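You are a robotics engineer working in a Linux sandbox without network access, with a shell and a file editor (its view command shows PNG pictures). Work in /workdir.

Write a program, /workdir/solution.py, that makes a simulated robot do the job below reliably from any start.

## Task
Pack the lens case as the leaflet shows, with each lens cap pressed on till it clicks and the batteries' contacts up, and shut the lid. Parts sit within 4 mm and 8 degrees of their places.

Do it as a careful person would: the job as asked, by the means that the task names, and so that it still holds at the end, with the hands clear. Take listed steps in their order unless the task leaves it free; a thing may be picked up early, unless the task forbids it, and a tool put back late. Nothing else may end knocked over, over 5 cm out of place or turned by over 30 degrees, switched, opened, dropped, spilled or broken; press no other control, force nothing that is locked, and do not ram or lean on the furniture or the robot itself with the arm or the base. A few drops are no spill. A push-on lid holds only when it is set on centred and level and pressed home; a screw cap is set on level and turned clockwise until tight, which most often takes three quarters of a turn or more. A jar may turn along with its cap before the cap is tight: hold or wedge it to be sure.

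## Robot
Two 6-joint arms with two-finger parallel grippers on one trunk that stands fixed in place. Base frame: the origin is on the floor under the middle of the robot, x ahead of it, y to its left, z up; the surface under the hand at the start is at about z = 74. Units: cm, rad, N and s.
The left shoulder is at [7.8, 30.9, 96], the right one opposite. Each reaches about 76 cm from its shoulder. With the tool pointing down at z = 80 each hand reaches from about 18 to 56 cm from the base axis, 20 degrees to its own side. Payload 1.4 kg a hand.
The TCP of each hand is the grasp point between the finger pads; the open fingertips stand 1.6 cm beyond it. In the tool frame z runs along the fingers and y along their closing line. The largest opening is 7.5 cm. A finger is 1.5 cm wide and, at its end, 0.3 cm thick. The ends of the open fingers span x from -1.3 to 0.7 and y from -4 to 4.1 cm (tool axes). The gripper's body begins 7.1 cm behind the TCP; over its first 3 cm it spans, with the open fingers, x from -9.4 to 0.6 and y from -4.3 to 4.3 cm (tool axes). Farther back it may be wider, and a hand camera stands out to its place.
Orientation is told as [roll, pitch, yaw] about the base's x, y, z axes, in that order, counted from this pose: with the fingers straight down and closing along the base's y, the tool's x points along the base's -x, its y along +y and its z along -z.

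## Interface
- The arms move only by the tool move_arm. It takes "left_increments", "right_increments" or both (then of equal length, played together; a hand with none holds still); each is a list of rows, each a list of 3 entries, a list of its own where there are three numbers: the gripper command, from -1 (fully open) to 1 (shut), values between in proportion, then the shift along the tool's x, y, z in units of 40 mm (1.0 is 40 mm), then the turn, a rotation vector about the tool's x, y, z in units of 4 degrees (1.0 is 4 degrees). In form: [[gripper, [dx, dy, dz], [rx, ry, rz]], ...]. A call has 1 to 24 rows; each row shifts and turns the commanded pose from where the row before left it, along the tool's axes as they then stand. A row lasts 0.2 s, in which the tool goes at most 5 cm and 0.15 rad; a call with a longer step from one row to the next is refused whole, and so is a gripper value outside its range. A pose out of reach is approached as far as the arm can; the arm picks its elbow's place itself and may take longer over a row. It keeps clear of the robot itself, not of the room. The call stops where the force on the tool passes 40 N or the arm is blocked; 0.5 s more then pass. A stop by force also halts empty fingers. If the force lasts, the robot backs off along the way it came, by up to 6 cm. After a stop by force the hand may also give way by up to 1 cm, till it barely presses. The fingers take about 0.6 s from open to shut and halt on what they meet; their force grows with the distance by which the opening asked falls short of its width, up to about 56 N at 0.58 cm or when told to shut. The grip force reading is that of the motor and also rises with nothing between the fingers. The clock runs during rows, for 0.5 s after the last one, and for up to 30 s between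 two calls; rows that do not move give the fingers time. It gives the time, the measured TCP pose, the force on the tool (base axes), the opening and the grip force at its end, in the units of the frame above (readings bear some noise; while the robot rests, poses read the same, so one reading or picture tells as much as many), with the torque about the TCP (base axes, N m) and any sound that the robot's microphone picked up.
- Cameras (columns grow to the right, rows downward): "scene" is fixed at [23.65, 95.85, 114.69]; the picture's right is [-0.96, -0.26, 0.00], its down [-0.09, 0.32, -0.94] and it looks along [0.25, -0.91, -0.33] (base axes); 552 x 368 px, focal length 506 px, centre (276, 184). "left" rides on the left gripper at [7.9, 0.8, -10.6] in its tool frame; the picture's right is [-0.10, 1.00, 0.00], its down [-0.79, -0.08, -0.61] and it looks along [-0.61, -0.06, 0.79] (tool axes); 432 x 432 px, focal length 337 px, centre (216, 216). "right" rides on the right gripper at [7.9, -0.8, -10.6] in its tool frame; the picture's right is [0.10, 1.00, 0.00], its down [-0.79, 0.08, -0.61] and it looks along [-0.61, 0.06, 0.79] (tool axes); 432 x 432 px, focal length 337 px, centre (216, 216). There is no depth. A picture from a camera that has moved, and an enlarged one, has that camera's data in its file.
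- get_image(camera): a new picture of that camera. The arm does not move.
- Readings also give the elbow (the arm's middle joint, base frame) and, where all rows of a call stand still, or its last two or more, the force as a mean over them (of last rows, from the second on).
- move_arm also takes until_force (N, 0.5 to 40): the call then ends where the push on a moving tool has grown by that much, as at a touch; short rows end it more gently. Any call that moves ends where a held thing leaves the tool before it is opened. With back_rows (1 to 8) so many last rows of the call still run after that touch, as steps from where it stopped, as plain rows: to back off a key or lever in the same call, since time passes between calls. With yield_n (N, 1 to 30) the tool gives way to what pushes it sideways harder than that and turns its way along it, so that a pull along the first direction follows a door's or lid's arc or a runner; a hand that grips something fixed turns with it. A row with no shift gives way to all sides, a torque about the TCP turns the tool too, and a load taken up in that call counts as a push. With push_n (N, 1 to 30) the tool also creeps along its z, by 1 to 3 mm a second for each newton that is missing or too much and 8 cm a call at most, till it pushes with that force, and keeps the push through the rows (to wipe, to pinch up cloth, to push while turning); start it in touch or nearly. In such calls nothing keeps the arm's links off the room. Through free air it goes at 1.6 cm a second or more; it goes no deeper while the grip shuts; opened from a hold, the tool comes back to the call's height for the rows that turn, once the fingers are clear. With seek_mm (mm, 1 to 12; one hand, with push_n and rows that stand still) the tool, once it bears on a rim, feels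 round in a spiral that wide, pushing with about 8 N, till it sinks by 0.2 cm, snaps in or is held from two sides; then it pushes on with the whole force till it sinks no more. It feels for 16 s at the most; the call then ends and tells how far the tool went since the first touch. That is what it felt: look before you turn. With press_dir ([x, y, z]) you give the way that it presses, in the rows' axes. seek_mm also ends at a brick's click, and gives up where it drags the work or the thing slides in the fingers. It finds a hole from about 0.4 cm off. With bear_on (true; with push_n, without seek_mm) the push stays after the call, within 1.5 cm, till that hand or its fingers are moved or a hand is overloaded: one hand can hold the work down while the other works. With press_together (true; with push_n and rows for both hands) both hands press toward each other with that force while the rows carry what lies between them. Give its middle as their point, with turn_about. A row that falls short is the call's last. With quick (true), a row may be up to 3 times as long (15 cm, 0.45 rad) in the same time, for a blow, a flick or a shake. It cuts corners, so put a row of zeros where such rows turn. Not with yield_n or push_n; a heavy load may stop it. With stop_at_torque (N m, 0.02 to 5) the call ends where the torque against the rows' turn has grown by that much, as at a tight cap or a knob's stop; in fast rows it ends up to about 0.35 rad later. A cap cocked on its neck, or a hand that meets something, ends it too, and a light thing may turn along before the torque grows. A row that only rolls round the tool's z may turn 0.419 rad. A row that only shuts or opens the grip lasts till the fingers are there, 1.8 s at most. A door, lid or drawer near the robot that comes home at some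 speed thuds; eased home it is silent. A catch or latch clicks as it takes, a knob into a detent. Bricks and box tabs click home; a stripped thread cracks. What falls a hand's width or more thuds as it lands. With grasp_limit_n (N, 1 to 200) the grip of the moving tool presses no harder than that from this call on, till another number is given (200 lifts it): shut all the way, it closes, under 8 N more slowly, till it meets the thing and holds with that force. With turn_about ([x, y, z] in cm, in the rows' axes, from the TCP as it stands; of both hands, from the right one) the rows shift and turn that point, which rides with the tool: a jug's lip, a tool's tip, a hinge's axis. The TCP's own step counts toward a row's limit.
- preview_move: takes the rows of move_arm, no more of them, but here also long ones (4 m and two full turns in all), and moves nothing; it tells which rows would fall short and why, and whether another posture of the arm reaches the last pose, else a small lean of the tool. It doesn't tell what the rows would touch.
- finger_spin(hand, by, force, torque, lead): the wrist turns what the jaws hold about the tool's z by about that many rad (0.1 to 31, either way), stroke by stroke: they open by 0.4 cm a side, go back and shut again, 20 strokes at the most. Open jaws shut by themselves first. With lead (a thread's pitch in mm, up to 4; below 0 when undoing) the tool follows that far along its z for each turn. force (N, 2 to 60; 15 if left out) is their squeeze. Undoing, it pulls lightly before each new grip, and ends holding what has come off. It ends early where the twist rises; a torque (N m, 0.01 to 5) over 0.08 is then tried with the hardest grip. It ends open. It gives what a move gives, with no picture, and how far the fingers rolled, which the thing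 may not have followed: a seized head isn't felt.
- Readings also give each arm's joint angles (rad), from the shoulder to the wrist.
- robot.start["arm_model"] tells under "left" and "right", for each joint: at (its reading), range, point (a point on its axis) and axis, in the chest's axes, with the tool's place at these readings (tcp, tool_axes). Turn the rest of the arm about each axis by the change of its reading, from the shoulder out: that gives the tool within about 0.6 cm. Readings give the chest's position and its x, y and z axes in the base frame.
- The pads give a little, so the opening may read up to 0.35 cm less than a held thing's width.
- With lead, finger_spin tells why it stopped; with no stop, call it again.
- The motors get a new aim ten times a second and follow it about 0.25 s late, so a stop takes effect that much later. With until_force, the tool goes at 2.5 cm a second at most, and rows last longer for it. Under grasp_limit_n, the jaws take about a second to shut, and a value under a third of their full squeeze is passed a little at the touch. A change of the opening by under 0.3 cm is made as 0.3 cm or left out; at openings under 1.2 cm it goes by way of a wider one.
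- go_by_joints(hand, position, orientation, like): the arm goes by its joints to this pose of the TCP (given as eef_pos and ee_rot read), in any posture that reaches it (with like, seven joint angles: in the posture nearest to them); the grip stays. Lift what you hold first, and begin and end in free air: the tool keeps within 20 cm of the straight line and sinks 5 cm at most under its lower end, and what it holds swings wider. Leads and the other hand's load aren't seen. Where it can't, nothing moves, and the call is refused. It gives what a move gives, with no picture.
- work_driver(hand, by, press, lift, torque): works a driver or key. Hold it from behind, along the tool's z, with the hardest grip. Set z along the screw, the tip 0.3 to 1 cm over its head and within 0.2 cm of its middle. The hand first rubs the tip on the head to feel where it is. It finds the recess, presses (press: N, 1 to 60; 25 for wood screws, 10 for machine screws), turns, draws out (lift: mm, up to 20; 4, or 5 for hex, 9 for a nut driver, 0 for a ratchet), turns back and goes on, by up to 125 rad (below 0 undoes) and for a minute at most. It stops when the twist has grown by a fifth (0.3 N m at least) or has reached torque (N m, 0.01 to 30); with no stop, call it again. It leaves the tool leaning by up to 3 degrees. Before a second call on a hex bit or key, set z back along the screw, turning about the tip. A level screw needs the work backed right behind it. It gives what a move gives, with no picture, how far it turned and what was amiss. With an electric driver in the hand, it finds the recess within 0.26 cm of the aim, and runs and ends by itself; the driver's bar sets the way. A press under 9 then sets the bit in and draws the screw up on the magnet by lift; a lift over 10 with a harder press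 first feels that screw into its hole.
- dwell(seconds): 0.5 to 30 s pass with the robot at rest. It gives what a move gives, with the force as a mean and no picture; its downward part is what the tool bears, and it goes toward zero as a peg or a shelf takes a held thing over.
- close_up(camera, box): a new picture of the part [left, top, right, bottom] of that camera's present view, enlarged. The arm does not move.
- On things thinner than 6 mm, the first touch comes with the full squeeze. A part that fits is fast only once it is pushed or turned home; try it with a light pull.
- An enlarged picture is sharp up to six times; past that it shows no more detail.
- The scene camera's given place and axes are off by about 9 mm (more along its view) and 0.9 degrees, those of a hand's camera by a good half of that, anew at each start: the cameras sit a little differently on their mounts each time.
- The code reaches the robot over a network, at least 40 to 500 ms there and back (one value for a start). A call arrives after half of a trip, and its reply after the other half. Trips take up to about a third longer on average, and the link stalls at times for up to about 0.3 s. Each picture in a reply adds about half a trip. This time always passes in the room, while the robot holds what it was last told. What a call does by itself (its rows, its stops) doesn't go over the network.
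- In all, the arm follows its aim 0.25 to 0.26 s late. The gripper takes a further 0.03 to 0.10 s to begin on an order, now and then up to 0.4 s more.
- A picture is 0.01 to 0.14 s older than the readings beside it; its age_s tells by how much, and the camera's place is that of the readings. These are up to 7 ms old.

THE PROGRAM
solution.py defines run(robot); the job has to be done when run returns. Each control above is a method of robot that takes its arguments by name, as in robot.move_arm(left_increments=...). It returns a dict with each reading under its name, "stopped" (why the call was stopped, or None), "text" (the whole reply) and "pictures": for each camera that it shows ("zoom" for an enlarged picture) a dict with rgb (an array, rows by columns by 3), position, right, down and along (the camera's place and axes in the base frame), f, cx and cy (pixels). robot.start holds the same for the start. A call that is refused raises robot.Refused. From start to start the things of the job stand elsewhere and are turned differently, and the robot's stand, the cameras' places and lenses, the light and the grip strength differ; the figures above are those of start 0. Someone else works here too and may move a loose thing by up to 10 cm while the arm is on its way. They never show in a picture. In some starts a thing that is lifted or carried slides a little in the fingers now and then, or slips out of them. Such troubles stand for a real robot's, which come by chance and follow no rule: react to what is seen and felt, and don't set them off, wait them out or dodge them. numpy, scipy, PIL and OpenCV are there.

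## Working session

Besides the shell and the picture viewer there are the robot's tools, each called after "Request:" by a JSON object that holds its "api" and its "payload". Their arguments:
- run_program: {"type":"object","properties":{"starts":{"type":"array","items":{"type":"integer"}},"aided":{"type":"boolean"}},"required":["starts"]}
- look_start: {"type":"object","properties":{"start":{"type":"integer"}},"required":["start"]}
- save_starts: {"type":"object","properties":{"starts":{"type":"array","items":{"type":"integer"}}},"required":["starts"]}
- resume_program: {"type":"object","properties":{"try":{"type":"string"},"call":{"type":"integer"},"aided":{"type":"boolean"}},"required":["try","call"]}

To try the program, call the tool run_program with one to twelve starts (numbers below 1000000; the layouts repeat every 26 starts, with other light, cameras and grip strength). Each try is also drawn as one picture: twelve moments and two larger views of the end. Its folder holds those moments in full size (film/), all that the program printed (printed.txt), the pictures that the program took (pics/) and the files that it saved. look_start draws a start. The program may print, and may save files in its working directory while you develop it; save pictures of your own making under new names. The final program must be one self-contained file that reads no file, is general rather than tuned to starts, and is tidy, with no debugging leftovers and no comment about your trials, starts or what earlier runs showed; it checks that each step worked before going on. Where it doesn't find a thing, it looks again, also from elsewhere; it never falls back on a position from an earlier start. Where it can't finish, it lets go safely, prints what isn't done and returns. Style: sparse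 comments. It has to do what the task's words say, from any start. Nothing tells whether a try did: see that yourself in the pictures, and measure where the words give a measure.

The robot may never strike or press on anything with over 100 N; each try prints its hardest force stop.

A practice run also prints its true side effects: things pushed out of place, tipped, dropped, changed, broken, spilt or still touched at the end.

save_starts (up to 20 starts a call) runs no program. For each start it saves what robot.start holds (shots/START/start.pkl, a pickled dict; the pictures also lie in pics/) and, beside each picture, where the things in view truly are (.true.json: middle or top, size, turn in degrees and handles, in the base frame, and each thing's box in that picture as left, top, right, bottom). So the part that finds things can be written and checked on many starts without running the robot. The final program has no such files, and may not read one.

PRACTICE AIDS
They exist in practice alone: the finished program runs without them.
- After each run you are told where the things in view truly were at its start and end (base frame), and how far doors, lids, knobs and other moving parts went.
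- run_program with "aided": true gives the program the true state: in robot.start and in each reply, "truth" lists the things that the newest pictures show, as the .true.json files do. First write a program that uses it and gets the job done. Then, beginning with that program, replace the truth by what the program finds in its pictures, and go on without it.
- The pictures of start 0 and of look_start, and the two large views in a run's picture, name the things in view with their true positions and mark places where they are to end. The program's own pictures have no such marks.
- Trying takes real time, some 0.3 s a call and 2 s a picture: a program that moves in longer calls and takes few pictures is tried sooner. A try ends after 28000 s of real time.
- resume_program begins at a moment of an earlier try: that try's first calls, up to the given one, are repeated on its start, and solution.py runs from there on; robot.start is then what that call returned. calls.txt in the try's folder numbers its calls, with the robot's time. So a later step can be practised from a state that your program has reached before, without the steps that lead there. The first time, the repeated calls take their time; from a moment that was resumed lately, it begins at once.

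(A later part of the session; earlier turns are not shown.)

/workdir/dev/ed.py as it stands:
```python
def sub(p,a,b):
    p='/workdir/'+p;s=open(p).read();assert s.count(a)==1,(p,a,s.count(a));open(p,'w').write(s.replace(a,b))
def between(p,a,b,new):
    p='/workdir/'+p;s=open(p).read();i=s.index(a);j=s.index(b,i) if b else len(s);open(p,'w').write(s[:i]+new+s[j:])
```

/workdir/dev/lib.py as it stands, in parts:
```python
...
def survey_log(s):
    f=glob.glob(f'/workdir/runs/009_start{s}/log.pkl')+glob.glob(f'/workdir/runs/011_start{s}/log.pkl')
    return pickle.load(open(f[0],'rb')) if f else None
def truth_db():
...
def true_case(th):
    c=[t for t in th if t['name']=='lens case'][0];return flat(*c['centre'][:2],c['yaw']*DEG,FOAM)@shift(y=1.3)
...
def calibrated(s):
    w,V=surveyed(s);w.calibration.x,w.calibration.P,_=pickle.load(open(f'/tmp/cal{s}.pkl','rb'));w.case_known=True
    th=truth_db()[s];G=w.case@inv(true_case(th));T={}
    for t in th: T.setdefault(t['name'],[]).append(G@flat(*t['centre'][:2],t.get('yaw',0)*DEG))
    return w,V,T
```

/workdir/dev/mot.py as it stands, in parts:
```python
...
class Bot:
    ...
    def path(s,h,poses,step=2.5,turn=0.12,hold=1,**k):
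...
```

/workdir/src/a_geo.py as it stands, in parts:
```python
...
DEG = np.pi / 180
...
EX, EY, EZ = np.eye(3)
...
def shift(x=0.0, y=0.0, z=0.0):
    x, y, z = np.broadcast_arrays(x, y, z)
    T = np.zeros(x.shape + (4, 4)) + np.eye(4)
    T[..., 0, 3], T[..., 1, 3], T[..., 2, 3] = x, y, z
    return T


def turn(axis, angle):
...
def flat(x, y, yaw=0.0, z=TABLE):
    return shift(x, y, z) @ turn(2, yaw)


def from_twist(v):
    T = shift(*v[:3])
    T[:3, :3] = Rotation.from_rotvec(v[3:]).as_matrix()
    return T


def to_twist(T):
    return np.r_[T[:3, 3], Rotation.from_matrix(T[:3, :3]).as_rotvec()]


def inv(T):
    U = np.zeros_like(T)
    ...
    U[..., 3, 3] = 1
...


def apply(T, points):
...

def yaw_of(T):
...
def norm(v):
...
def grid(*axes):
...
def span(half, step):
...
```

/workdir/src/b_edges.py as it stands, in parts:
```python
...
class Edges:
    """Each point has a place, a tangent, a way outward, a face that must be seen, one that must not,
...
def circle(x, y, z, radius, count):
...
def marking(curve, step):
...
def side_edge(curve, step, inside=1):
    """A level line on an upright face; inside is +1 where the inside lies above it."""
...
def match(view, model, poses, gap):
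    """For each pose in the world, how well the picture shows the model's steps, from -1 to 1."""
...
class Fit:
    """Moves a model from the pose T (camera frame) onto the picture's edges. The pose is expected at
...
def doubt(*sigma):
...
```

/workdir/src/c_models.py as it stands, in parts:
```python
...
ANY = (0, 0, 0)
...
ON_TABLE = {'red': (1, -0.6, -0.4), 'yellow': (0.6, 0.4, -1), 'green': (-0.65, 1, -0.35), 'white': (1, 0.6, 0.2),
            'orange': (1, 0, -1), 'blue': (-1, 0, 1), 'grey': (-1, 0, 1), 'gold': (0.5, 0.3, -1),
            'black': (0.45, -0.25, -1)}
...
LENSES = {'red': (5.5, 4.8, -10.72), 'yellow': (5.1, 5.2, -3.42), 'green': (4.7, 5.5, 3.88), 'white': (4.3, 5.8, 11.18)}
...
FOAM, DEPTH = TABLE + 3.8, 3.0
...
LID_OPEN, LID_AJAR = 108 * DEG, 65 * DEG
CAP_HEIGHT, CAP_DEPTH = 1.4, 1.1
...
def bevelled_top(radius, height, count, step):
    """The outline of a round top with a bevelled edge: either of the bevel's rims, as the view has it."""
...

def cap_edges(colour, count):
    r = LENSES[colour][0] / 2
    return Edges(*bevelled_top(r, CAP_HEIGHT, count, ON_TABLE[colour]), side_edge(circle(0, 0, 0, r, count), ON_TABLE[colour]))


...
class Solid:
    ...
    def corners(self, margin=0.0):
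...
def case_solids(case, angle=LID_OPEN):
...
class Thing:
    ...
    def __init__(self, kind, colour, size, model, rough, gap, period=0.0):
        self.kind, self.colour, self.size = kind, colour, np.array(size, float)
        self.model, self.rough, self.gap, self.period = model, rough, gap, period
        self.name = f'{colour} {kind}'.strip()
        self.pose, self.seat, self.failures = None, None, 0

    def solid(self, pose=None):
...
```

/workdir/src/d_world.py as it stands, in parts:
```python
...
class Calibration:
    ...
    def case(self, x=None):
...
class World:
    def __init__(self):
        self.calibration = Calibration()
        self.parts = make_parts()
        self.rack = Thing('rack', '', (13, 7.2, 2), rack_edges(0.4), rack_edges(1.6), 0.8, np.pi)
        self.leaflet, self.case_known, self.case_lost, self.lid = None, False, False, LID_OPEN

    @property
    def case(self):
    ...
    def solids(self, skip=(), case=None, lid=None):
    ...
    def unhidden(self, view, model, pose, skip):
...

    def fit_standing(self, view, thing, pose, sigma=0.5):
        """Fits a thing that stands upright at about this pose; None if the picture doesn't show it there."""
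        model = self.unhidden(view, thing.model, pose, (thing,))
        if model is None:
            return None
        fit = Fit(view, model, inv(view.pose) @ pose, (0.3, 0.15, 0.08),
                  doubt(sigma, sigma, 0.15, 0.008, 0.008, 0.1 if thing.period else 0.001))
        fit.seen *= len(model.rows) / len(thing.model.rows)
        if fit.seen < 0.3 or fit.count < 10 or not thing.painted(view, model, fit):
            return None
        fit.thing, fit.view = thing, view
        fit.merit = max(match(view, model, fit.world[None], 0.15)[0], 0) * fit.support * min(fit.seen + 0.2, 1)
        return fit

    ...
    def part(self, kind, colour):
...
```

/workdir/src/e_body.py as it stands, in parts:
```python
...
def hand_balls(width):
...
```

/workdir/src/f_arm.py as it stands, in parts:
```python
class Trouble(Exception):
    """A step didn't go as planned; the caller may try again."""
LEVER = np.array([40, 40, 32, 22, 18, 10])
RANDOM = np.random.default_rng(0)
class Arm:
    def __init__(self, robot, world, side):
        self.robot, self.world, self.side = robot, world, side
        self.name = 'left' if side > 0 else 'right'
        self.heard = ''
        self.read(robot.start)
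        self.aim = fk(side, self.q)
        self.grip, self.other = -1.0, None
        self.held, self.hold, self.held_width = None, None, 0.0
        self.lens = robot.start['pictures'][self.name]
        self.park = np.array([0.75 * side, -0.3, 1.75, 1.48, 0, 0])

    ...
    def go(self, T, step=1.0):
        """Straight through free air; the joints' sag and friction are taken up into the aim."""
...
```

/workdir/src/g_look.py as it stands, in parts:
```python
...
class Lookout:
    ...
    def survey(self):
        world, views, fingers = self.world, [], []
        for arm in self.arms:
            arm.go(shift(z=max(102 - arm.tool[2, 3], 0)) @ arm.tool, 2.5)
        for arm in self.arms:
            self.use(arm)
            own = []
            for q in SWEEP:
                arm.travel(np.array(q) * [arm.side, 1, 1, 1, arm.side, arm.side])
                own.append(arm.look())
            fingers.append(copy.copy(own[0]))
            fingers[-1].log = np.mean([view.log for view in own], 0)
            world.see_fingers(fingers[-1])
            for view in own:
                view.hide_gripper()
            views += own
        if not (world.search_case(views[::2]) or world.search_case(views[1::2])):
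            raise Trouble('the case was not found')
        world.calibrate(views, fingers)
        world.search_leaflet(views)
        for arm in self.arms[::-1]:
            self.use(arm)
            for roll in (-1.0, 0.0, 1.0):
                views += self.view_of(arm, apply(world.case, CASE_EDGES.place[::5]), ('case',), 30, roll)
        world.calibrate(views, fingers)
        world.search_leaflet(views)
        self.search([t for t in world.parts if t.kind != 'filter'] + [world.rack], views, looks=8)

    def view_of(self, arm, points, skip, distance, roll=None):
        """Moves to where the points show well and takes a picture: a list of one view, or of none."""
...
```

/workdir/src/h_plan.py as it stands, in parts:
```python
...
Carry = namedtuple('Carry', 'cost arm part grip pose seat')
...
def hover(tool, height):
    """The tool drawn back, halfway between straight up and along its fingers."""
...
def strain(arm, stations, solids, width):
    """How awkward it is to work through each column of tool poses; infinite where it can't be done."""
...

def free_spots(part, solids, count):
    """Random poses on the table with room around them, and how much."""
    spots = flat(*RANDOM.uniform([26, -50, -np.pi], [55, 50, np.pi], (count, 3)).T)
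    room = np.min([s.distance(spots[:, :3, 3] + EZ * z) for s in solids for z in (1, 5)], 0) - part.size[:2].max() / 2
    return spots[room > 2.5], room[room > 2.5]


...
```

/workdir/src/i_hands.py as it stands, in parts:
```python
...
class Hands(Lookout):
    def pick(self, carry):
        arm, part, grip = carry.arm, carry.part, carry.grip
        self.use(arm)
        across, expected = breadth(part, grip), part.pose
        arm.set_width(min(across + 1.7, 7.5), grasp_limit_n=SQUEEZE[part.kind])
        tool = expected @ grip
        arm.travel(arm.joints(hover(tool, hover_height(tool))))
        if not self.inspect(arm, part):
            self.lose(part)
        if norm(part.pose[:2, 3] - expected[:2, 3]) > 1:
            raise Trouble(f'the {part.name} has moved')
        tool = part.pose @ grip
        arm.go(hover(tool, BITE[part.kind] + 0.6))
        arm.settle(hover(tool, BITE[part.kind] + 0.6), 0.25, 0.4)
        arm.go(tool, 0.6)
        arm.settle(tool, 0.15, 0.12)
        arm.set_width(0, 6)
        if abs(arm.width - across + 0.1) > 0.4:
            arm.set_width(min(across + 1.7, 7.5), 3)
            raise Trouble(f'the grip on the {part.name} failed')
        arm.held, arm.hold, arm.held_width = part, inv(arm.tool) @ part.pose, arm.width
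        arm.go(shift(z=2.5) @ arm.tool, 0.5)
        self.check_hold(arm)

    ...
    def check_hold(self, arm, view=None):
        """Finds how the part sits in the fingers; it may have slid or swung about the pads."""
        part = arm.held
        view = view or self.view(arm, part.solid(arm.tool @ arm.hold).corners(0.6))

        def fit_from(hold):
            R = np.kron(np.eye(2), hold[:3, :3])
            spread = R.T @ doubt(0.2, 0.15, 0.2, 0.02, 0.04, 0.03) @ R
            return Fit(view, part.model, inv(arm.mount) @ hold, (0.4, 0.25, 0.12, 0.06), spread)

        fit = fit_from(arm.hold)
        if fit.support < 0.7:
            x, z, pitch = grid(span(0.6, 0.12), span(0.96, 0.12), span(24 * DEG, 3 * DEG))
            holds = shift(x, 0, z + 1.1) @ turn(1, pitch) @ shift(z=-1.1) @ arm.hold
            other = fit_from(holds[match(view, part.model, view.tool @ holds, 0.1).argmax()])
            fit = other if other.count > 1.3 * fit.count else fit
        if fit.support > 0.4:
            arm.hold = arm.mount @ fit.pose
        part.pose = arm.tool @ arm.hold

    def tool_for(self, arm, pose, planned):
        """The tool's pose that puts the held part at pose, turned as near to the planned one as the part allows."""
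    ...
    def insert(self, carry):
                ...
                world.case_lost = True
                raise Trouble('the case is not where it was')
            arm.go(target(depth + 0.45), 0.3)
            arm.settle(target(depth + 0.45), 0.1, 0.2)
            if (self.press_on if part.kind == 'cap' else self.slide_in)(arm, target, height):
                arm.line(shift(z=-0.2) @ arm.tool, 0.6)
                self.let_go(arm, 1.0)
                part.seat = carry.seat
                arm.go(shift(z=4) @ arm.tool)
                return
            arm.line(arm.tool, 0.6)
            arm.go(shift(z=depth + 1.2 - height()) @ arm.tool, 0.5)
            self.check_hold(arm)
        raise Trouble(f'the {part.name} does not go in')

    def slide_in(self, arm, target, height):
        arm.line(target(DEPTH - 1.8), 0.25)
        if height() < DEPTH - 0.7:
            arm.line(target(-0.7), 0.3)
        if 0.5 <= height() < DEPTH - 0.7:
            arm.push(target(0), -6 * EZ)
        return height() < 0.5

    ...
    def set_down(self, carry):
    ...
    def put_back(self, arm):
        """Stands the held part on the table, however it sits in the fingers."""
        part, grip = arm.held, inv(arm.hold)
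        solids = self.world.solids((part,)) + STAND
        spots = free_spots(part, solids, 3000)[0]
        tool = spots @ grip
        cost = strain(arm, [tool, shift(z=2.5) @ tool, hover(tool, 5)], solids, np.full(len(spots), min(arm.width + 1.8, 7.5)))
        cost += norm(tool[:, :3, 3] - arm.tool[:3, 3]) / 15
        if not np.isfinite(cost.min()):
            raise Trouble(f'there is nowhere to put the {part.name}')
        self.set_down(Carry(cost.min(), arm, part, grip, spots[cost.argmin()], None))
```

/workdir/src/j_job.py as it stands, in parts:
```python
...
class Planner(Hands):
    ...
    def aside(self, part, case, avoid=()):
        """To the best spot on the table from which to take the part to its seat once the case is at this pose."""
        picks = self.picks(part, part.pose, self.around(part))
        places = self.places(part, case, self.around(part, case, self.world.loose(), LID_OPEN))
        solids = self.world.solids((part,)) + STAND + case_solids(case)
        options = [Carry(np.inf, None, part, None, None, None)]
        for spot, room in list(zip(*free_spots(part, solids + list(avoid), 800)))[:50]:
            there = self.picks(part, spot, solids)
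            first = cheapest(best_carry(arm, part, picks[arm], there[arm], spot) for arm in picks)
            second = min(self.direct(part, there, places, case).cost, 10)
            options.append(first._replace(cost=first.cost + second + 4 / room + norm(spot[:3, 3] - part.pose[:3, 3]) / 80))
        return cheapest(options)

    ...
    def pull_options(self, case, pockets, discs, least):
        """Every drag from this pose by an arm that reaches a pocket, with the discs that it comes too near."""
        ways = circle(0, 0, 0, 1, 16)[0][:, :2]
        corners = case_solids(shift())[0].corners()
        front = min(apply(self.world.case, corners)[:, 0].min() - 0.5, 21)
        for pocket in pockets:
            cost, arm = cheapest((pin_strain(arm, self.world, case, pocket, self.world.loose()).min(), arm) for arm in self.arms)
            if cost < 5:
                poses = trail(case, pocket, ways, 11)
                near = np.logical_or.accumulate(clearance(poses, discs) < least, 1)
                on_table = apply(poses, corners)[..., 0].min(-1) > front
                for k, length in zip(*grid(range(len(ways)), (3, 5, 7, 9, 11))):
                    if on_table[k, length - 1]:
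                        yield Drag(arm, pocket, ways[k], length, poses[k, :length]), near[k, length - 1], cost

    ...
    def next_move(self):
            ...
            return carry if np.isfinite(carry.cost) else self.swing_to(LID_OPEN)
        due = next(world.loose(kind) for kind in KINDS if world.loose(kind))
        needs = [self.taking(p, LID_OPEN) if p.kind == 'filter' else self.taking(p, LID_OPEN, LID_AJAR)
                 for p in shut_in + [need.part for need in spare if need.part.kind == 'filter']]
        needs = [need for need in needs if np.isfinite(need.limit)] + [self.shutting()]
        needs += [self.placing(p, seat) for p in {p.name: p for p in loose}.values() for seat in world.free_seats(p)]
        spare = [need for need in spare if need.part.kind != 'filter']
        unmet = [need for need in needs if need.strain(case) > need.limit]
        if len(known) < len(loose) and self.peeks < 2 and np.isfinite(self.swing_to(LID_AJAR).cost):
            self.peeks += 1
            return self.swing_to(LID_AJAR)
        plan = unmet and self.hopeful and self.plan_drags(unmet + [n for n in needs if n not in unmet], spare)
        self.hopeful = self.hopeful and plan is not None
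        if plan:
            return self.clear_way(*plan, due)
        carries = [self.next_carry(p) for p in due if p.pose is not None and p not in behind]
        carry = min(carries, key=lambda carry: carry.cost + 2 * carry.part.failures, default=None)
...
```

View /workdir/view/a.png

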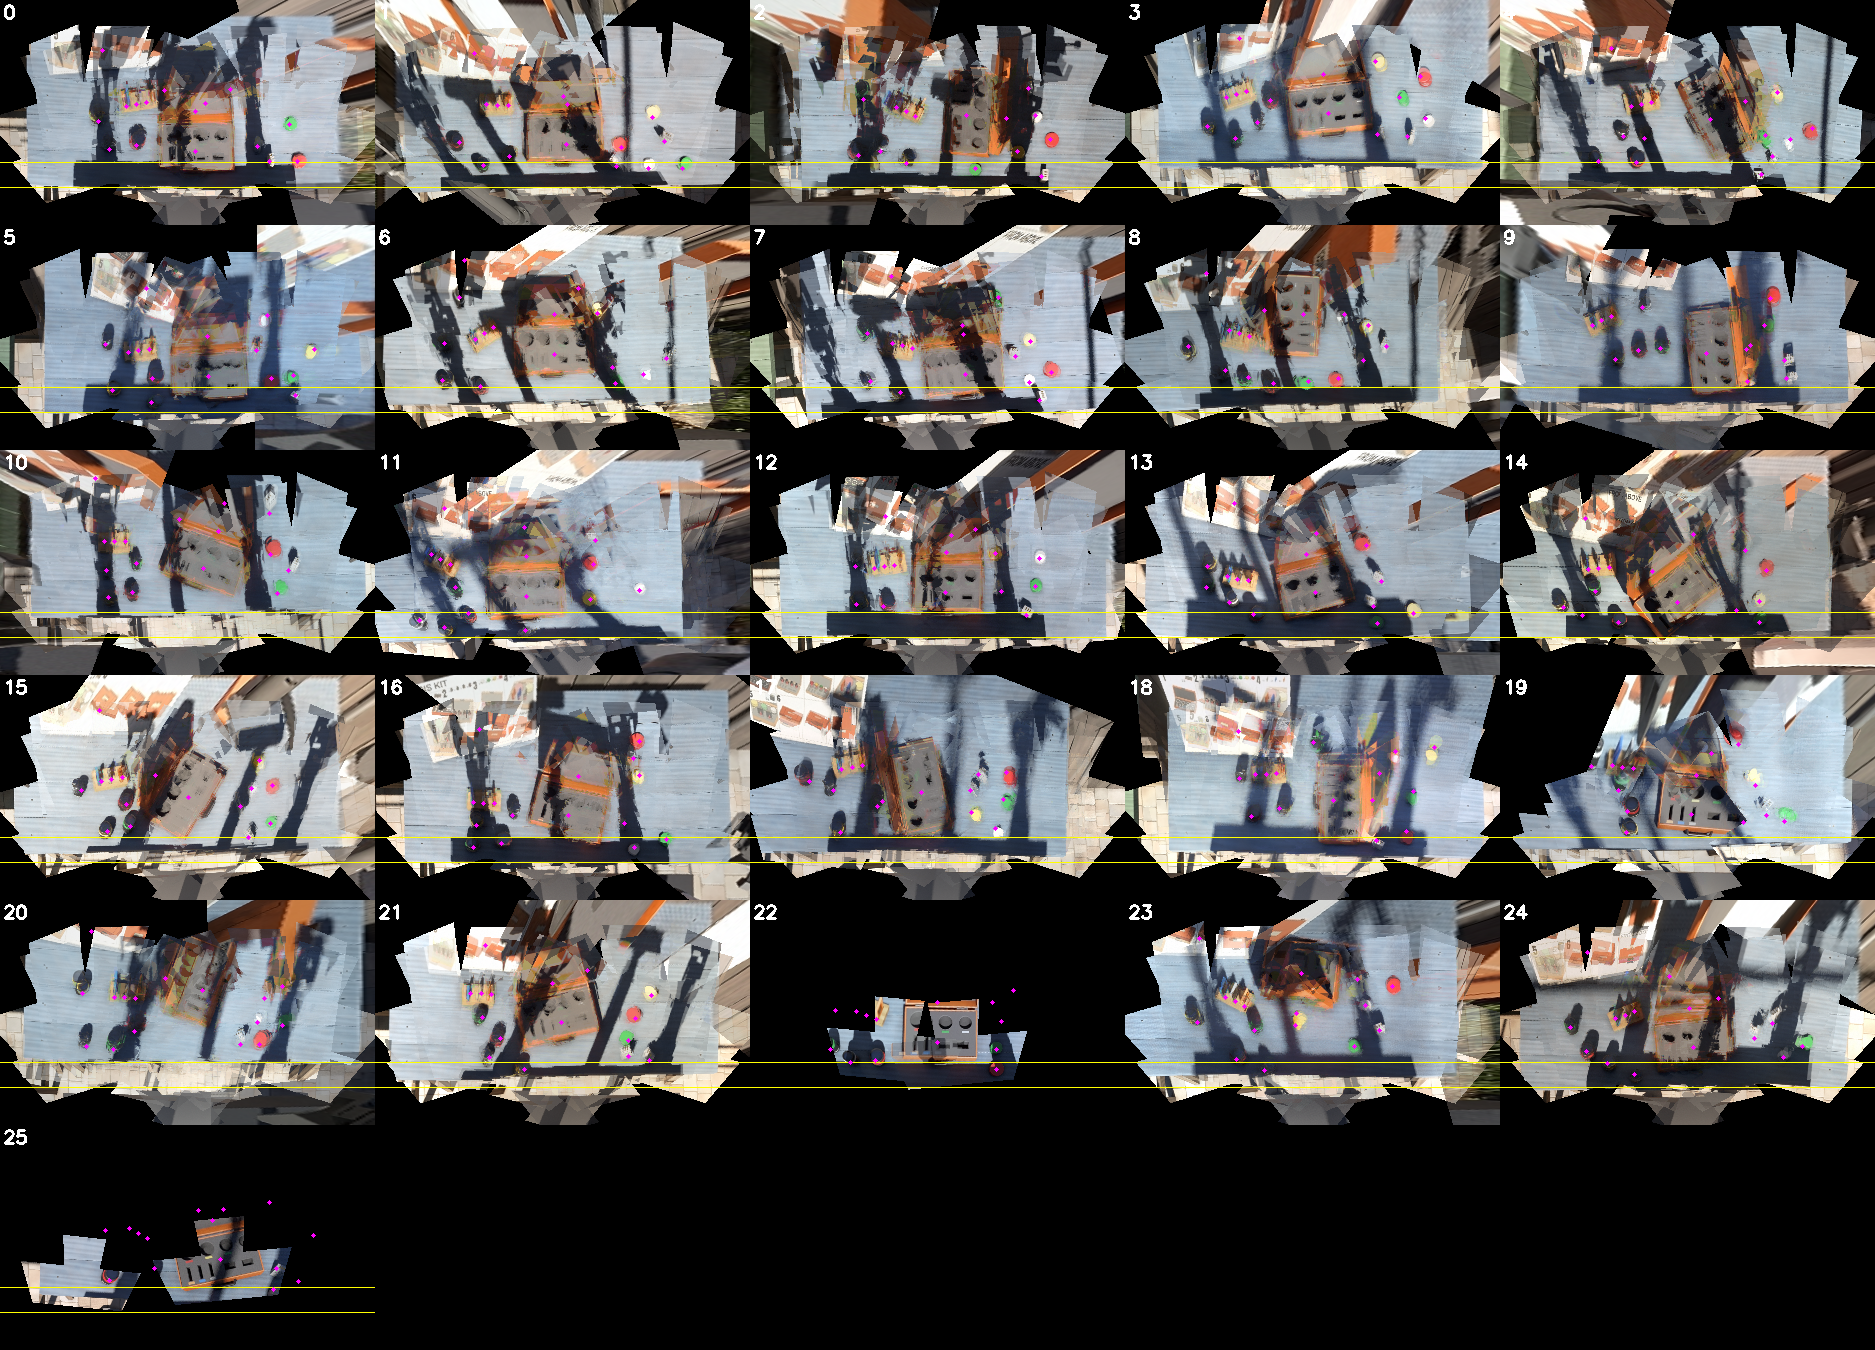

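```bash
cd /workdir/dev; cat > /tmp/t.py <<'E'
import sys;sys.path.insert(0,'/workdir/dev')
from lib import *
D=truth_db()
print(set(t['name'] for s in D for t in D[s]))
for s in D:
    P=np.array([t['centre'][:2] for t in D[s] if any(k in t['name'] for k in('lens','filter','battery')) and 'case' not in t['name']]);c=true_case(D[s]);C=case_solids(c)[0].corners()
    print(s,'things x',P[:,0].min(),P[:,0].max(),'y',P[:,1].min(),P[:,1].max(),'case',c[:2,3].round(1),round(yaw_of(c)/DEG),'minx',C[:,0].min().round(1),len(P))
E
python /tmp/t.py
```

```text
{'blue filter', 'grey filter', 'camera battery', 'red lens cap', 'white lens cap', 'lens case lid', 'yellow-ringed lens', 'green-ringed lens', 'leaflet', 'white-ringed lens', 'orange filter', 'green lens cap', 'lens case', 'yellow lens cap', 'red-ringed lens', 'filter rack'}
0 things x 30.3 59.1 y -43.9 35.8 case [35.7 -3.1] -90 minx 27.0 14
1 things x 27.8 56.3 y -47.9 41.4 case [38.6 -1.8] -91 minx 29.6 14
2 things x 24.5 59.6 y -45.2 31.8 case [ 48.6 -13. ] 176 minx 32.5 14
3 things x 39.7 70.2 y -45.0 42.1 case [50.8 -6. ] -83 minx 40.3 14
4 things x 25.3 58.1 y -50.1 35.8 case [ 47.8 -10.3] -154 minx 30.0 14
5 things x 23.9 58.9 y -50.7 32.7 case [35.6 -8.4] -89 minx 26.6 14
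6 things x 30.5 69.6 y -41.7 47.9 case [44.5  3.2] -89 minx 35.5 14
7 things x 25.0 66.1 y -45.4 27.9 case [ 36.5 -11.2] -87 minx 27.0 14
8 things x 31.5 59.4 y -29.7 49.7 case [59.5  4.7] -5 minx 43.3 14
9 things x 32.3 65.5 y -39.6 38.1 case [43.6 -9.1] -174 minx 27.3 14
10 things x 35.9 73.8 y -40.6 33.4 case [48.7 -7. ] -111 minx 35.0 14
11 things x 22.7 63.9 y -30.7 57.3 case [37.6 14.2] -89 minx 28.6 14
12 things x 28.9 63.3 y -40.9 32.6 case [39.3 -3.2] -92 minx 30.1 14
13 things x 25.4 61.7 y -40.4 42.2 case [39.2 -0.9] -77 minx 27.2 14
14 things x 25.9 61.1 y -31.5 49.8 case [34.9  4.9] -51 minx 18.4 14
15 things x 30.1 60.6 y -33.8 42.3 case [46.6  0.9] -34 minx 28.9 14
16 things x 25.9 68.6 y -41.4 35.8 case [40.1 -2.6] -104 minx 27.9 14
17 things x 32.0 58.6 y -27.4 51.3 case [47.6  7.9] 13 minx 30.5 14
18 things x 29.0 67.9 y -48.7 29.4 case [44.7 -9.5] 180 minx 29.2 14
19 things x 32.1 67.1 y -38.8 38.4 case [40.4 -1.8] -96 minx 30.1 14
20 things x 35.4 60.4 y -37.9 42.1 case [59.2 -4.9] -17 minx 41.8 14
21 things x 27.2 66.8 y -35.7 36.7 case [47.3  0.7] -77 minx 35.3 14
22 things x 27.2 58.7 y -30.3 42.7 case [39.4  0. ] -90 minx 30.7 13
23 things x 26.7 63.1 y -31.8 46.0 case [64.2  4.6] 82 minx 53.2 14
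24 things x 25.1 64.6 y -46.0 46.6 case [37.2 -2.3] -84 minx 26.9 14
25 things x 29.3 63.9 y -50.4 32.6 case [ 42.6 -13. ] -78 minx 30.8 14
```

```bash
cd /workdir/dev; cat > edge.py <<'E'
from lib import *
D=truth_db()
for s in map(int,sys.argv[1:]):
    if not survey_log(s): continue
    w,V,T=calibrated(s)
    y=span(50,2.0);out=[]
    for step in ((-1,0,1),(-1,-0.4,0.3)):
        model=Edges(marking((np.c_[0*y,y,0*y],EY,-EX),step))
        xs=np.arange(14,40,0.4);sc=sum(match(v,model,flat(xs,0),0.5) for v in V)
        k=sc.argmax();out+=[round(xs[k],1),round(sc[k],1),round(sc[abs(xs-xs[k])>2].max(),1)]
    G=w.case@inv(true_case(D[s]))
    print(s,out,'things',round(min(P[0,3] for n in T for P in T[n]),1),flush=True)
E
ls /tmp/cal*.pkl | wc -l; python edge.py $(seq 0 24)
```

```text
24
0 [np.float64(20.0), np.float64(4.5), np.float64(2.2), np.float64(20.0), np.float64(4.8), np.float64(2.1)] things 30.2
1 [np.float64(30.8), np.float64(3.3), np.float64(3.1), np.float64(19.6), np.float64(4.5), np.float64(3.3)] things 26.6
2 [np.float64(20.0), np.float64(4.4), np.float64(1.9), np.float64(20.0), np.float64(5.0), np.float64(1.6)] things 24.0
3 [np.float64(30.4), np.float64(9.1), np.float64(0.4), np.float64(30.4), np.float64(8.8), np.float64(1.9)] things 40.4
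4 [np.float64(20.4), np.float64(4.2), np.float64(0.3), np.float64(20.4), np.float64(4.6), np.float64(2.6)] things 25.4
5 [np.float64(21.2), np.float64(4.6), np.float64(2.0), np.float64(21.2), np.float64(4.3), np.float64(1.9)] things 24.9
6 [np.float64(25.6), np.float64(5.7), np.float64(3.3), np.float64(24.8), np.float64(4.9), np.float64(4.3)] things 31.3
7 [np.float64(20.4), np.float64(3.2), np.float64(1.8), np.float64(20.4), np.float64(4.4), np.float64(2.3)] things 25.2
8 [np.float64(26.0), np.float64(4.8), np.float64(1.5), np.float64(26.4), np.float64(6.7), np.float64(1.2)] things 32.9
9 [np.float64(25.2), np.float64(7.1), np.float64(0.2), np.float64(24.8), np.float64(6.8), np.float64(2.7)] things 32.6
10 [np.float64(29.2), np.float64(7.7), np.float64(0.4), np.float64(28.4), np.float64(5.1), np.float64(2.2)] things 35.3
11 [np.float64(20.4), np.float64(3.9), np.float64(2.6), np.float64(20.4), np.float64(3.8), np.float64(2.7)] things 23.0
12 [np.float64(20.0), np.float64(4.4), np.float64(3.1), np.float64(20.0), np.float64(4.8), np.float64(4.0)] things 28.8
13 [np.float64(20.0), np.float64(4.3), np.float64(0.8), np.float64(20.0), np.float64(4.5), np.float64(1.3)] things 25.2
14 [np.float64(20.4), np.float64(4.5), np.float64(0.4), np.float64(20.4), np.float64(5.5), np.float64(2.4)] things 26.0
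15 [np.float64(25.2), np.float64(6.1), np.float64(0.4), np.float64(25.6), np.float64(7.3), np.float64(2.2)] things 30.4
16 [np.float64(20.0), np.float64(4.1), np.float64(0.5), np.float64(20.0), np.float64(4.5), np.float64(3.1)] things 25.5
17 [np.float64(25.6), np.float64(6.6), np.float64(1.1), np.float64(25.6), np.float64(6.8), np.float64(2.3)] things 32.8
18 [np.float64(26.0), np.float64(7.1), np.float64(1.1), np.float64(26.0), np.float64(6.7), np.float64(2.0)] things 30.0
19 [np.float64(23.6), np.float64(9.4), np.float64(3.9), np.float64(22.8), np.float64(8.0), np.float64(3.9)] things 30.7
20 [np.float64(29.2), np.float64(8.1), np.float64(0.5), np.float64(30.0), np.float64(4.9), np.float64(2.0)] things 34.8
21 [np.float64(25.2), np.float64(5.2), np.float64(0.2), np.float64(25.2), np.float64(6.8), np.float64(2.4)] things 27.6
23 [np.float64(24.8), np.float64(3.5), np.float64(1.9), np.float64(25.2), np.float64(4.7), np.float64(1.6)] things 26.6
24 [np.float64(19.6), np.float64(5.1), np.float64(1.1), np.float64(20.0), np.float64(5.3), np.float64(2.1)] things 24.7
```

```bash
cd /workdir; sed -n '/MOVE orange filter/,$p' runs/023_start1/printed.txt | head -70; python - <<'E'
import cv2,numpy as np,glob
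F=sorted(glob.glob('runs/023_start1/dbg/*hold*'));F=F[-15:][:12]
I=[cv2.imread(f) for f in F]
cv2.imwrite('view/a.png',np.vstack([np.hstack(I[i:i+4]) for i in (0,4,8)]))
E
```

```text
[334 563s] MOVE orange filter left tilt 8 cost 1.4 from [52.67 21.6 ] err 0.08 SEAT
[339 577s] refit rack m0.49 s0.63 moved [ 0.04 -0.7   0.15]
[347 587s] hold s1.00 n52 w0.75 top [ 0.06 -0.03  0.66] turn [-0.76 -0.09  0.59]
[350 592s] hold s1.00 n51 w0.74 top [ 0.06 -0.03  0.65] turn [-0.03 -0.03 -0.08]
[350 592s]   sight unseen 0 est [-0.36 -0.01  6.95] TRUE [-0.46 -0.01  6.8 ] yaw 0 tilt [0]
[353 594s] hold s1.00 n50 w0.74 top [ 0.07 -0.03  0.64] turn [-0.02 -0.16 -0.04]
[353 594s]   sight unseen 0 est [0.02 0.07 4.2 ] TRUE [-0.06 -0.    4.1 ] yaw 0 tilt [0]
[356 600s]   IN True h 0.06  [ 0.  -0.4  6.1]
[359 604s] MOVE blue filter left tilt 8 cost 1.4 from [53.02 29.29] err 0.31 SEAT
[362 610s] refit rack m0.68 s0.91 moved [0.01 0.56 0.08]
[367 618s] hold s0.94 n46 w0.74 top [ 0.09 -0.    0.27] turn [0.25 1.64 1.07]
[371 626s] hold s0.94 n47 w0.73 top [-0.04 -0.04  0.47] turn [-0.16 -1.74 -0.39]
[371 626s]   sight unseen 0 est [-0.14  0.39  6.66] TRUE [-0.26  0.26  6.5 ] yaw 1 tilt [2]
[375 629s] hold s1.00 n50 w0.73 top [-0.05 -0.02  0.49] turn [ 0.11 -0.01 -0.34]
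[375 629s]   sight unseen 0 est [-0.1   0.22  4.11] TRUE [-0.16  0.17  3.9 ] yaw 1 tilt [1]
[378 636s]   IN True h 0.11  [-1.2 -0.3  5.3]
[381 639s] MOVE grey filter left tilt 8 cost 1.4 from [52.88 25.66] err 0.27 SEAT
[384 645s] refit rack m0.96 s0.98 moved [-0.01 -0.02  0.  ]
[391 654s] hold s0.91 n48 w0.72 top [0.29 0.05 0.42] turn [ 0.26 -3.61  0.37]
[394 659s] hold s0.77 n41 w0.72 top [0.26 0.02 0.49] turn [-0.5   0.03 -0.31]
[394 659s]   sight unseen 0 est [ 0.04 -0.05  7.21] TRUE [0.04 0.14 6.6 ] yaw 0 tilt [1]
[397 661s] hold s0.75 n40 w0.72 top [0.18 0.02 0.61] turn [-0.13  0.8  -0.33]
[397 661s]   sight unseen 0 est [0.09 0.14 4.02] TRUE [0.04 0.24 3.5 ] yaw 0 tilt [1]
[401 668s]   IN True h 0.40  [-0.2 -0.3  6.2]
[404 672s] MOVE battery right tilt 0 cost 1.2 from [ 37.76 -41.01] err 0.49 SEAT
[408 680s] refit battery m0.66 s0.91 moved [ 0.02 -0.07 -0.19]
[413 687s] hold s0.86 n50 w3.74 top [-0.17  0.02  0.41] turn [ 0.16 -0.2  -0.04]
[416 691s] hold s0.88 n51 w3.74 top [-0.12  0.02  0.33] turn [-0.16  0.23  0.33]
[416 691s]   sight unseen 0 est [0.01 0.25 6.97] TRUE [-0.05  0.08  7.1 ] yaw 0 tilt [0, 1]
[419 693s] hold s0.97 n56 w3.74 top [-0.1   0.02  0.3 ] turn [-0.04 -0.03 -0.05]
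[419 693s]   sight unseen 0 est [ 0.08 -0.03  4.11] TRUE [ 0.05 -0.22  4.2 ] yaw 0 tilt [0, 0]
[422 700s]   IN True h -0.14 heard: snap [-1.  -0.7  5.5]
[425 703s] MOVE battery right tilt 0 cost 1.4 from [ 27.65 -21.78] err 0.1 SEAT
[428 709s] refit battery m1.00 s1.00 moved [ 0.1   0.08 -0.08]
[433 716s] hold s1.00 n58 w3.74 top [-0.02  0.02  0.73] turn [ 0.04  0.   -0.7 ]
[436 721s] hold s1.00 n58 w3.74 top [-0.04  0.03  0.75] turn [0.03 0.07 0.24]
[436 721s]   sight unseen 0 est [-0.14  0.23  6.84] TRUE [ 6.65 -0.12  0.  ] yaw 0 tilt [1, 0]
[439 723s] hold s1.00 n58 w3.74 top [-0.02  0.03  0.72] turn [ 0.14  0.15 -0.19]
[439 723s]   sight unseen 0 est [ 0.15 -0.18  4.19] TRUE [ 0.15 -0.34  4.2 ] yaw 0 tilt [1, 0]
[442 729s]   IN True h -0.08 heard: snap [-0.2 -0.7  4.2]
[445 733s] MOVE lid right 0 1.0 [  5.   -17.6    1.57   0.3    0.    -0.6    0.58  -1.57]
[453 757s] TEXT heard: thud
[456 762s]   lid 0.0 [-0.0]
[458 768s] END cpu 92
```

View /workdir/view/a.png

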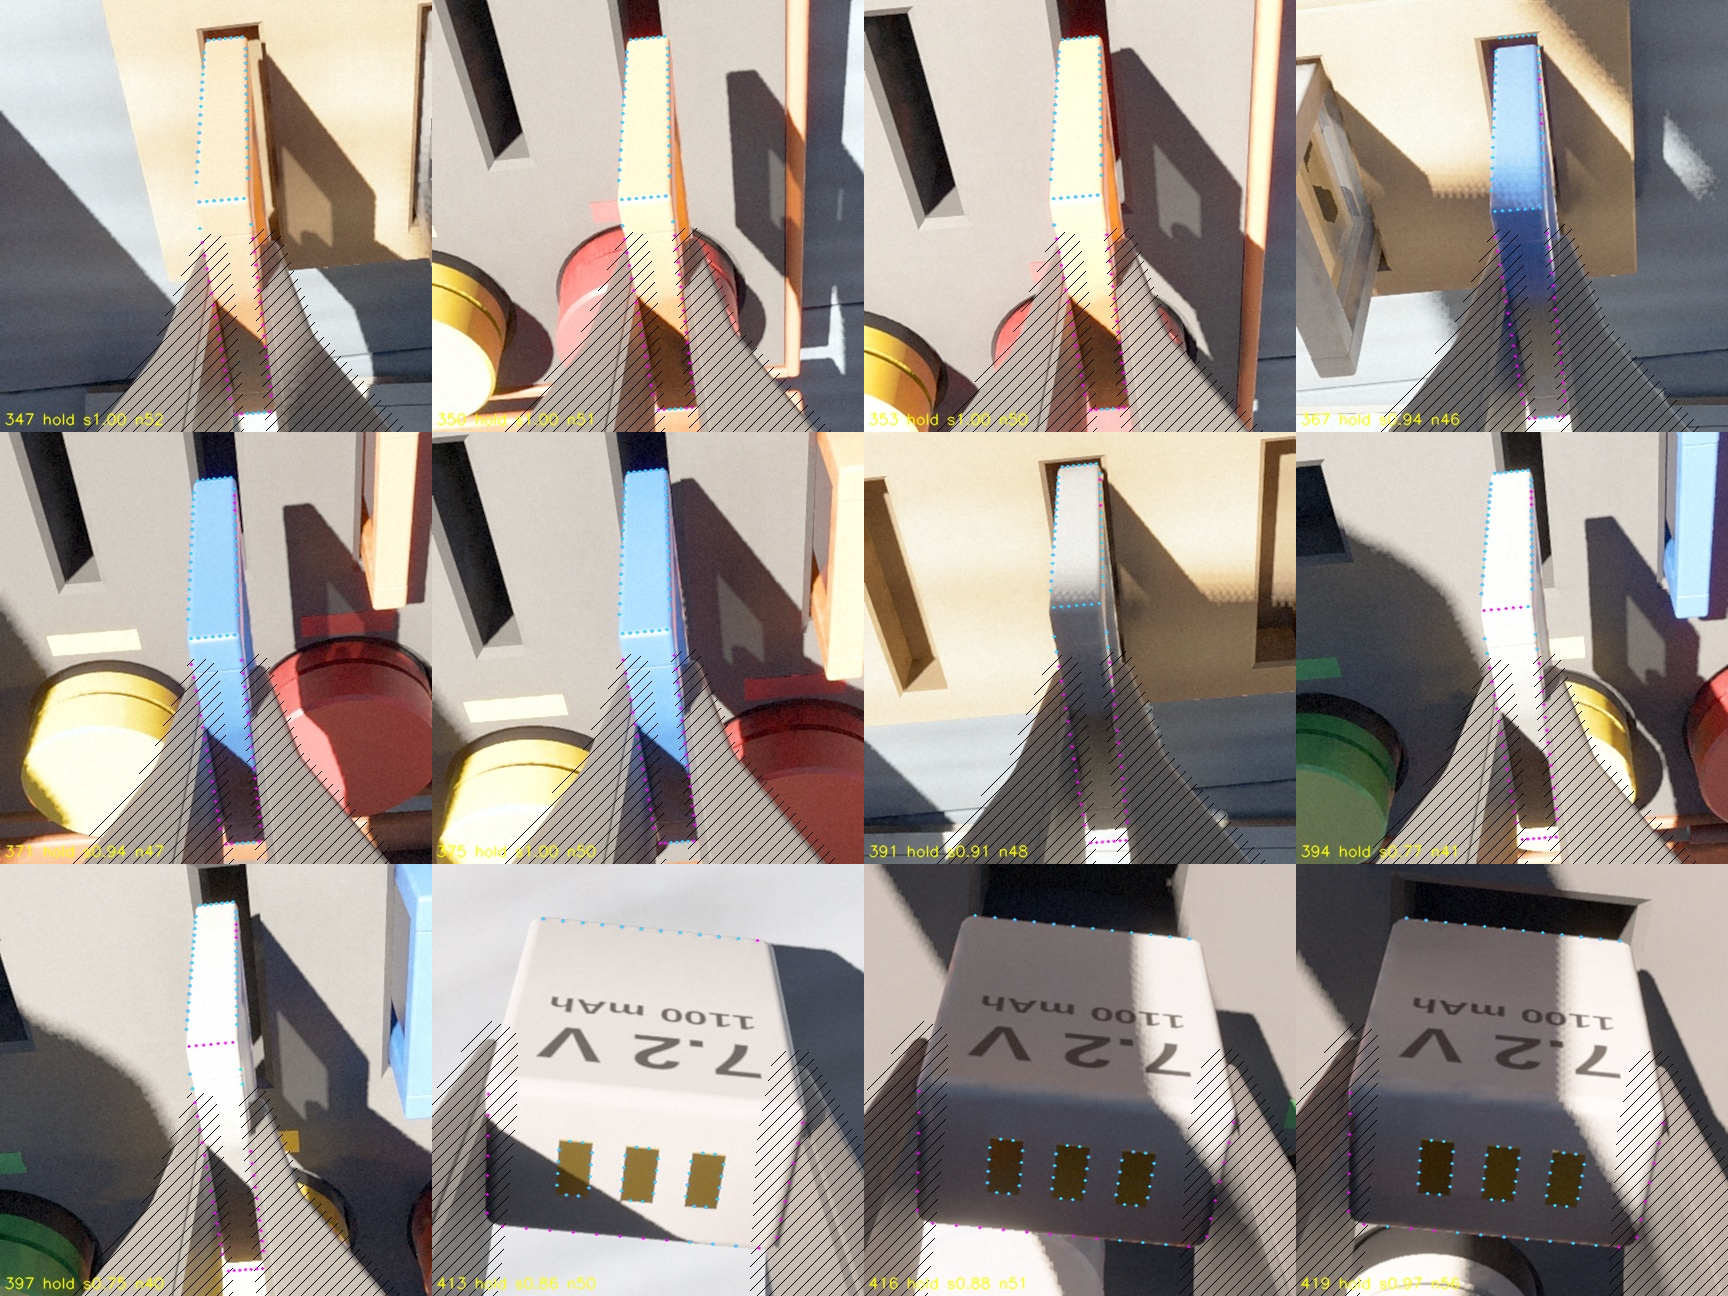

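```bash
cd /workdir; python - <<'E'
import sys;sys.path.insert(0,'dev')
from ed import *
# models
sub('src/c_models.py','''def cap_edges(colour, count):
    r = LENSES[colour][0] / 2
    return Edges(*bevelled_top(r, CAP_HEIGHT, count, ON_TABLE[colour]), side_edge(circle(0, 0, 0, r, count), ON_TABLE[colour]))
''','''def cap_edges(colour, count, step=None):
    r, step = LENSES[colour][0] / 2, step or ON_TABLE[colour]
    return Edges(*bevelled_top(r, CAP_HEIGHT, count, step), side_edge(circle(0, 0, 0, r, count), step))
''')
sub('src/c_models.py','''        self.name = f'{colour} {kind}'.strip()
''','''        self.name = f'{colour} {kind}'.strip()
        self.close = cap_edges(colour, 64, ANY) if kind == 'cap' else model
''')
# table
sub('src/d_world.py','''        self.leaflet, self.case_known, self.case_lost, self.lid = None, False, False, LID_OPEN
''','''        self.leaflet, self.table, self.case_known, self.case_lost, self.lid = None, None, False, False, LID_OPEN
''')
sub('src/d_world.py','''    def fit_standing(''','''    def measure_table(self, views):
        """Bounds within which there surely is table: its front edge as seen, else as far as things stand on it."""
        corners = np.vstack([s.corners() for s in self.solids(('lid', 'leaflet'))])[:, :2]
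        self.table = np.array([corners.min(0), corners.max(0)])
        y, xs = span(50, 2), np.arange(14, self.table[0, 0] + 1.5, 0.4)
        edge = Edges(marking((np.c_[0 * y, y, 0 * y], EY, -EX), (-1, -0.2, 0.6)))
        scores = sum(match(view, edge, flat(xs, 0), 0.5) for view in views)
        if scores.max() > 2.5:
            self.table[0, 0] = xs[scores.argmax()]

    def fit_standing(''')
sub('src/g_look.py','''+ [world.rack], views, looks=8)
''','''+ [world.rack], views, looks=8)
        world.measure_table(views)
''')
sub('src/h_plan.py','''def free_spots(part, solids, count):
    """Random poses on the table with room around them, and how much."""
    spots = flat(*RANDOM.uniform([26, -50, -np.pi], [55, 50, np.pi], (count, 3)).T)
''','''def free_spots(world, part, solids, count):
    """Random poses on the table with room around them, and how much."""
    (front, right), (_, left) = world.table
    spots = flat(*RANDOM.uniform([front + 5.5, right + 2, -np.pi], [56, left - 2, np.pi], (count, 3)).T)
''')
sub('src/j_job.py','free_spots(part, solids + list(avoid), 800)','free_spots(self.world, part, solids + list(avoid), 800)')
sub('src/j_job.py','''.min() - 0.5, 21)''','''.min() - 0.5, self.world.table[0, 0] + 0.5)''')
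# hold
sub('src/f_arm.py','''self.held, self.hold, self.held_width = None, None, 0.0''','''self.held, self.hold, self.first_hold, self.held_width = None, None, None, 0.0''')
sub('src/i_hands.py','''        arm.held, arm.hold, arm.held_width = part, inv(arm.tool) @ part.pose, arm.width
''','''        # The closing fingers centre the part and square it up.
        arm.hold = arm.first_hold = from_twist(to_twist(inv(arm.tool) @ tool) * [1, 0, 1, 0, 1, 0]) @ inv(grip)
        arm.held, arm.held_width = part, arm.width
''')
between('src/i_hands.py','''
        def fit_from(hold):''','''        part.pose = arm.tool @ arm.hold

    def tool_for''','''        x, z, pitch = grid(span(0.66, 0.06), span(1.2, 0.06) - 0.24, span(24 * DEG, 1.5 * DEG))
        holds = shift(x, 0, z + 1.1) @ turn(1, pitch) @ shift(z=-1.1) @ arm.first_hold
        unlikely = 0.09 * np.log1p((x * x + z * z) / 0.16 + (pitch / 0.06) ** 2)
        hold = holds[np.argmax(match(view, part.close, view.tool @ holds, 0.06) - unlikely)]
        R = np.kron(np.eye(2), hold[:3, :3])
        fit = Fit(view, part.close, inv(arm.mount) @ hold, (0.14, 0.08, 0.05),
                  R.T @ doubt(0.05, 0.06, 0.05, 0.015, 0.01, 0.015) @ R)
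        if fit.support > 0.6:
            arm.hold = arm.mount @ fit.pose
''')
sub('src/i_hands.py','''                arm.go(shift(z=4) @ arm.tool)
                return
''','''                arm.go(shift(z=4) @ arm.tool)
                return self.check_seat(arm, part)
''')
sub('src/i_hands.py','''    def slide_in(''','''    def check_seat(self, arm, part):
        world = self.world
        seated = world.case @ part.seat
        view = self.view(arm, part.solid(seated).corners(1.0))
        poses = seated @ shift(*grid(span(0.48, 0.08), span(0.48, 0.08), np.arange(-0.4, DEPTH + 0.3, 0.1)))
        scores = match(view, world.unhidden(view, part.close, seated, (part,)) or part.close, poses, 0.08)
        return view, poses, scores

    def slide_in(''')
between('src/i_hands.py','''        spots = free_spots(part, solids, 3000)[0]''','''        self.set_down(Carry(cost.min(), arm, part, grip, spots[cost.argmin()], None))''','''        spots = free_spots(self.world, part, solids, 3000)[0]
        tips = apply(grip, hand_balls(arm.width)[:, :3])[:, 2] - hand_balls(arm.width)[:, 3]
        tool = shift(z=max(0.2 - tips.min(), 0)) @ spots @ grip
        cost = strain(arm, [tool, shift(z=2.5) @ tool, hover(tool, 5)], solids, np.full(len(spots), min(arm.width + 1.8, 7.5)))
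        cost += norm(tool[:, :3, 3] - arm.tool[:3, 3]) / 15
        if not np.isfinite(cost).any():
            raise Trouble(f'there is nowhere to put the {part.name}')
''')
sub('src/j_job.py','''        for arm in self.arms:
            if arm.held is not None and arm.width''','''        for arm in self.arms:
            if norm((arm.q - arm.park) * LEVER) < 4:
                continue
            if arm.held is not None and arm.width''')
sub('src/j_job.py','self.peeks < 2','self.peeks < 1')
E
cat dev/ed.py; sed -n '/def check_hold/,/def tool_for/p' src/i_hands.py; cat dev/sim.py dev/feas.py
```

```text
def sub(p,a,b):
    p='/workdir/'+p;s=open(p).read();assert s.count(a)==1,(p,a,s.count(a));open(p,'w').write(s.replace(a,b))
def between(p,a,b,new):
    p='/workdir/'+p;s=open(p).read();i=s.index(a);j=s.index(b,i) if b else len(s);open(p,'w').write(s[:i]+new+s[j:])
    def check_hold(self, arm, view=None):
        """Finds how the part sits in the fingers; it may have slid or swung about the pads."""
        part = arm.held
        view = view or self.view(arm, part.solid(arm.tool @ arm.hold).corners(0.6))
        x, z, pitch = grid(span(0.66, 0.06), span(1.2, 0.06) - 0.24, span(24 * DEG, 1.5 * DEG))
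        holds = shift(x, 0, z + 1.1) @ turn(1, pitch) @ shift(z=-1.1) @ arm.first_hold
        unlikely = 0.09 * np.log1p((x * x + z * z) / 0.16 + (pitch / 0.06) ** 2)
        hold = holds[np.argmax(match(view, part.close, view.tool @ holds, 0.06) - unlikely)]
        R = np.kron(np.eye(2), hold[:3, :3])
        fit = Fit(view, part.close, inv(arm.mount) @ hold, (0.14, 0.08, 0.05),
                  R.T @ doubt(0.05, 0.06, 0.05, 0.015, 0.01, 0.015) @ R)
        if fit.support > 0.6:
            arm.hold = arm.mount @ fit.pose
        part.pose = arm.tool @ arm.hold

    def tool_for(self, arm, pose, planned):
from feas import *
def simulate(s,draw=False):
    j=job_for(s);w=j.world;t0=time.process_time();out=[]
    if s==22: w.part('cap','white').pose=flat(56.2,1.3)
    c0=w.case
    try:
        for _ in range(40):
            m=j.next_move()
            if isinstance(m,Drag):
                w.calibration.put_case(m.poses[-1],.1);out.append(f'DRAG({m.arm.name[0]} p{m.pocket[0]:.0f},{m.pocket[1]:.0f} {m.length})')
            elif isinstance(m,Swing):
                w.lid=m.goal;out.append(f'LID{m.goal/DEG:.0f}:{m.cost:.1f}')
                if m.goal==0 or m.way is None: break
            else:
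                tag=m.part.colour[:1]+m.part.kind[0].upper()+f'{np.degrees(np.arccos(-m.grip[2,2])):.0f}'+m.arm.name[0]
                if m.seat is None: m.part.pose=m.pose;out.append('*'+tag)
                else: m.part.seat=m.seat;out.append(tag+f':{m.cost:.1f}')
    except Trouble as t: out.append('TROUBLE '+str(t))
    print(s,' '.join(out),'| moved',(w.case-c0)[:2,3].round(0),round(wrap(yaw_of(w.case)-yaw_of(c0))/DEG),'t%.0f'%(time.process_time()-t0),flush=True)
if __name__=='__main__':
    for s in map(int,sys.argv[1:]): simulate(s)
from lib import *
class FakeRobot:
    start={'stopped':None,'text':'','pictures':{'left':None,'right':None}}
    for h,y in(('left',42),('right',-42)): start.update({h+'_ee_rot':[0,0,0],h+'_eef_pos':[25,y,102],h+'_gripper_width':7.5,h+'_ft_force':[0,0,0]})
def job_for(s):
    j=Packer(FakeRobot());w=j.world;th=truth_db()[s];w.calibration.put_case(true_case(th),.1);w.case_known=True
    for t in w.parts+[w.rack]:
        c=[x for x in th if x['name']==tname(t)]
        if t.kind=='battery' and t is w.parts[-1]: c=[x for x in c if norm(np.subtract(x['centre'][:2],c[0]['centre'][:2]))>3]
        if c: t.pose=flat(*c[0]['centre'][:2],c[0]['yaw']*DEG,TABLE+RACK_FLOOR*(t.kind=='filter'))
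    l=[x for x in th if x['name']=='leaflet']
    if l: w.leaflet=flat(*l[0]['centre'][:2],l[0]['yaw']*DEG)@shift(y=-9.4)
    for a in j.arms: a.q=a.park.copy()
    return j
if __name__=='__main__':
  for s in map(int,sys.argv[1:]):
    j=job_for(s);w=j.world;t0=time.process_time();take,place=j.troubles(w.case,[])
    miss=[p.name for p in w.parts if p.pose is None]
    print(s,'unknown',miss,'| take',[p.name for p in w.parts if p.pose is not None and not take(p)],'| place',[p.name for p in w.parts[:-1] if not place(p)],'| lid',[round(float(plan_lid(a,w,w.case,w.parts)[0]),1) for a in j.arms],'t%.1f'%(time.process_time()-t0),flush=True)
```

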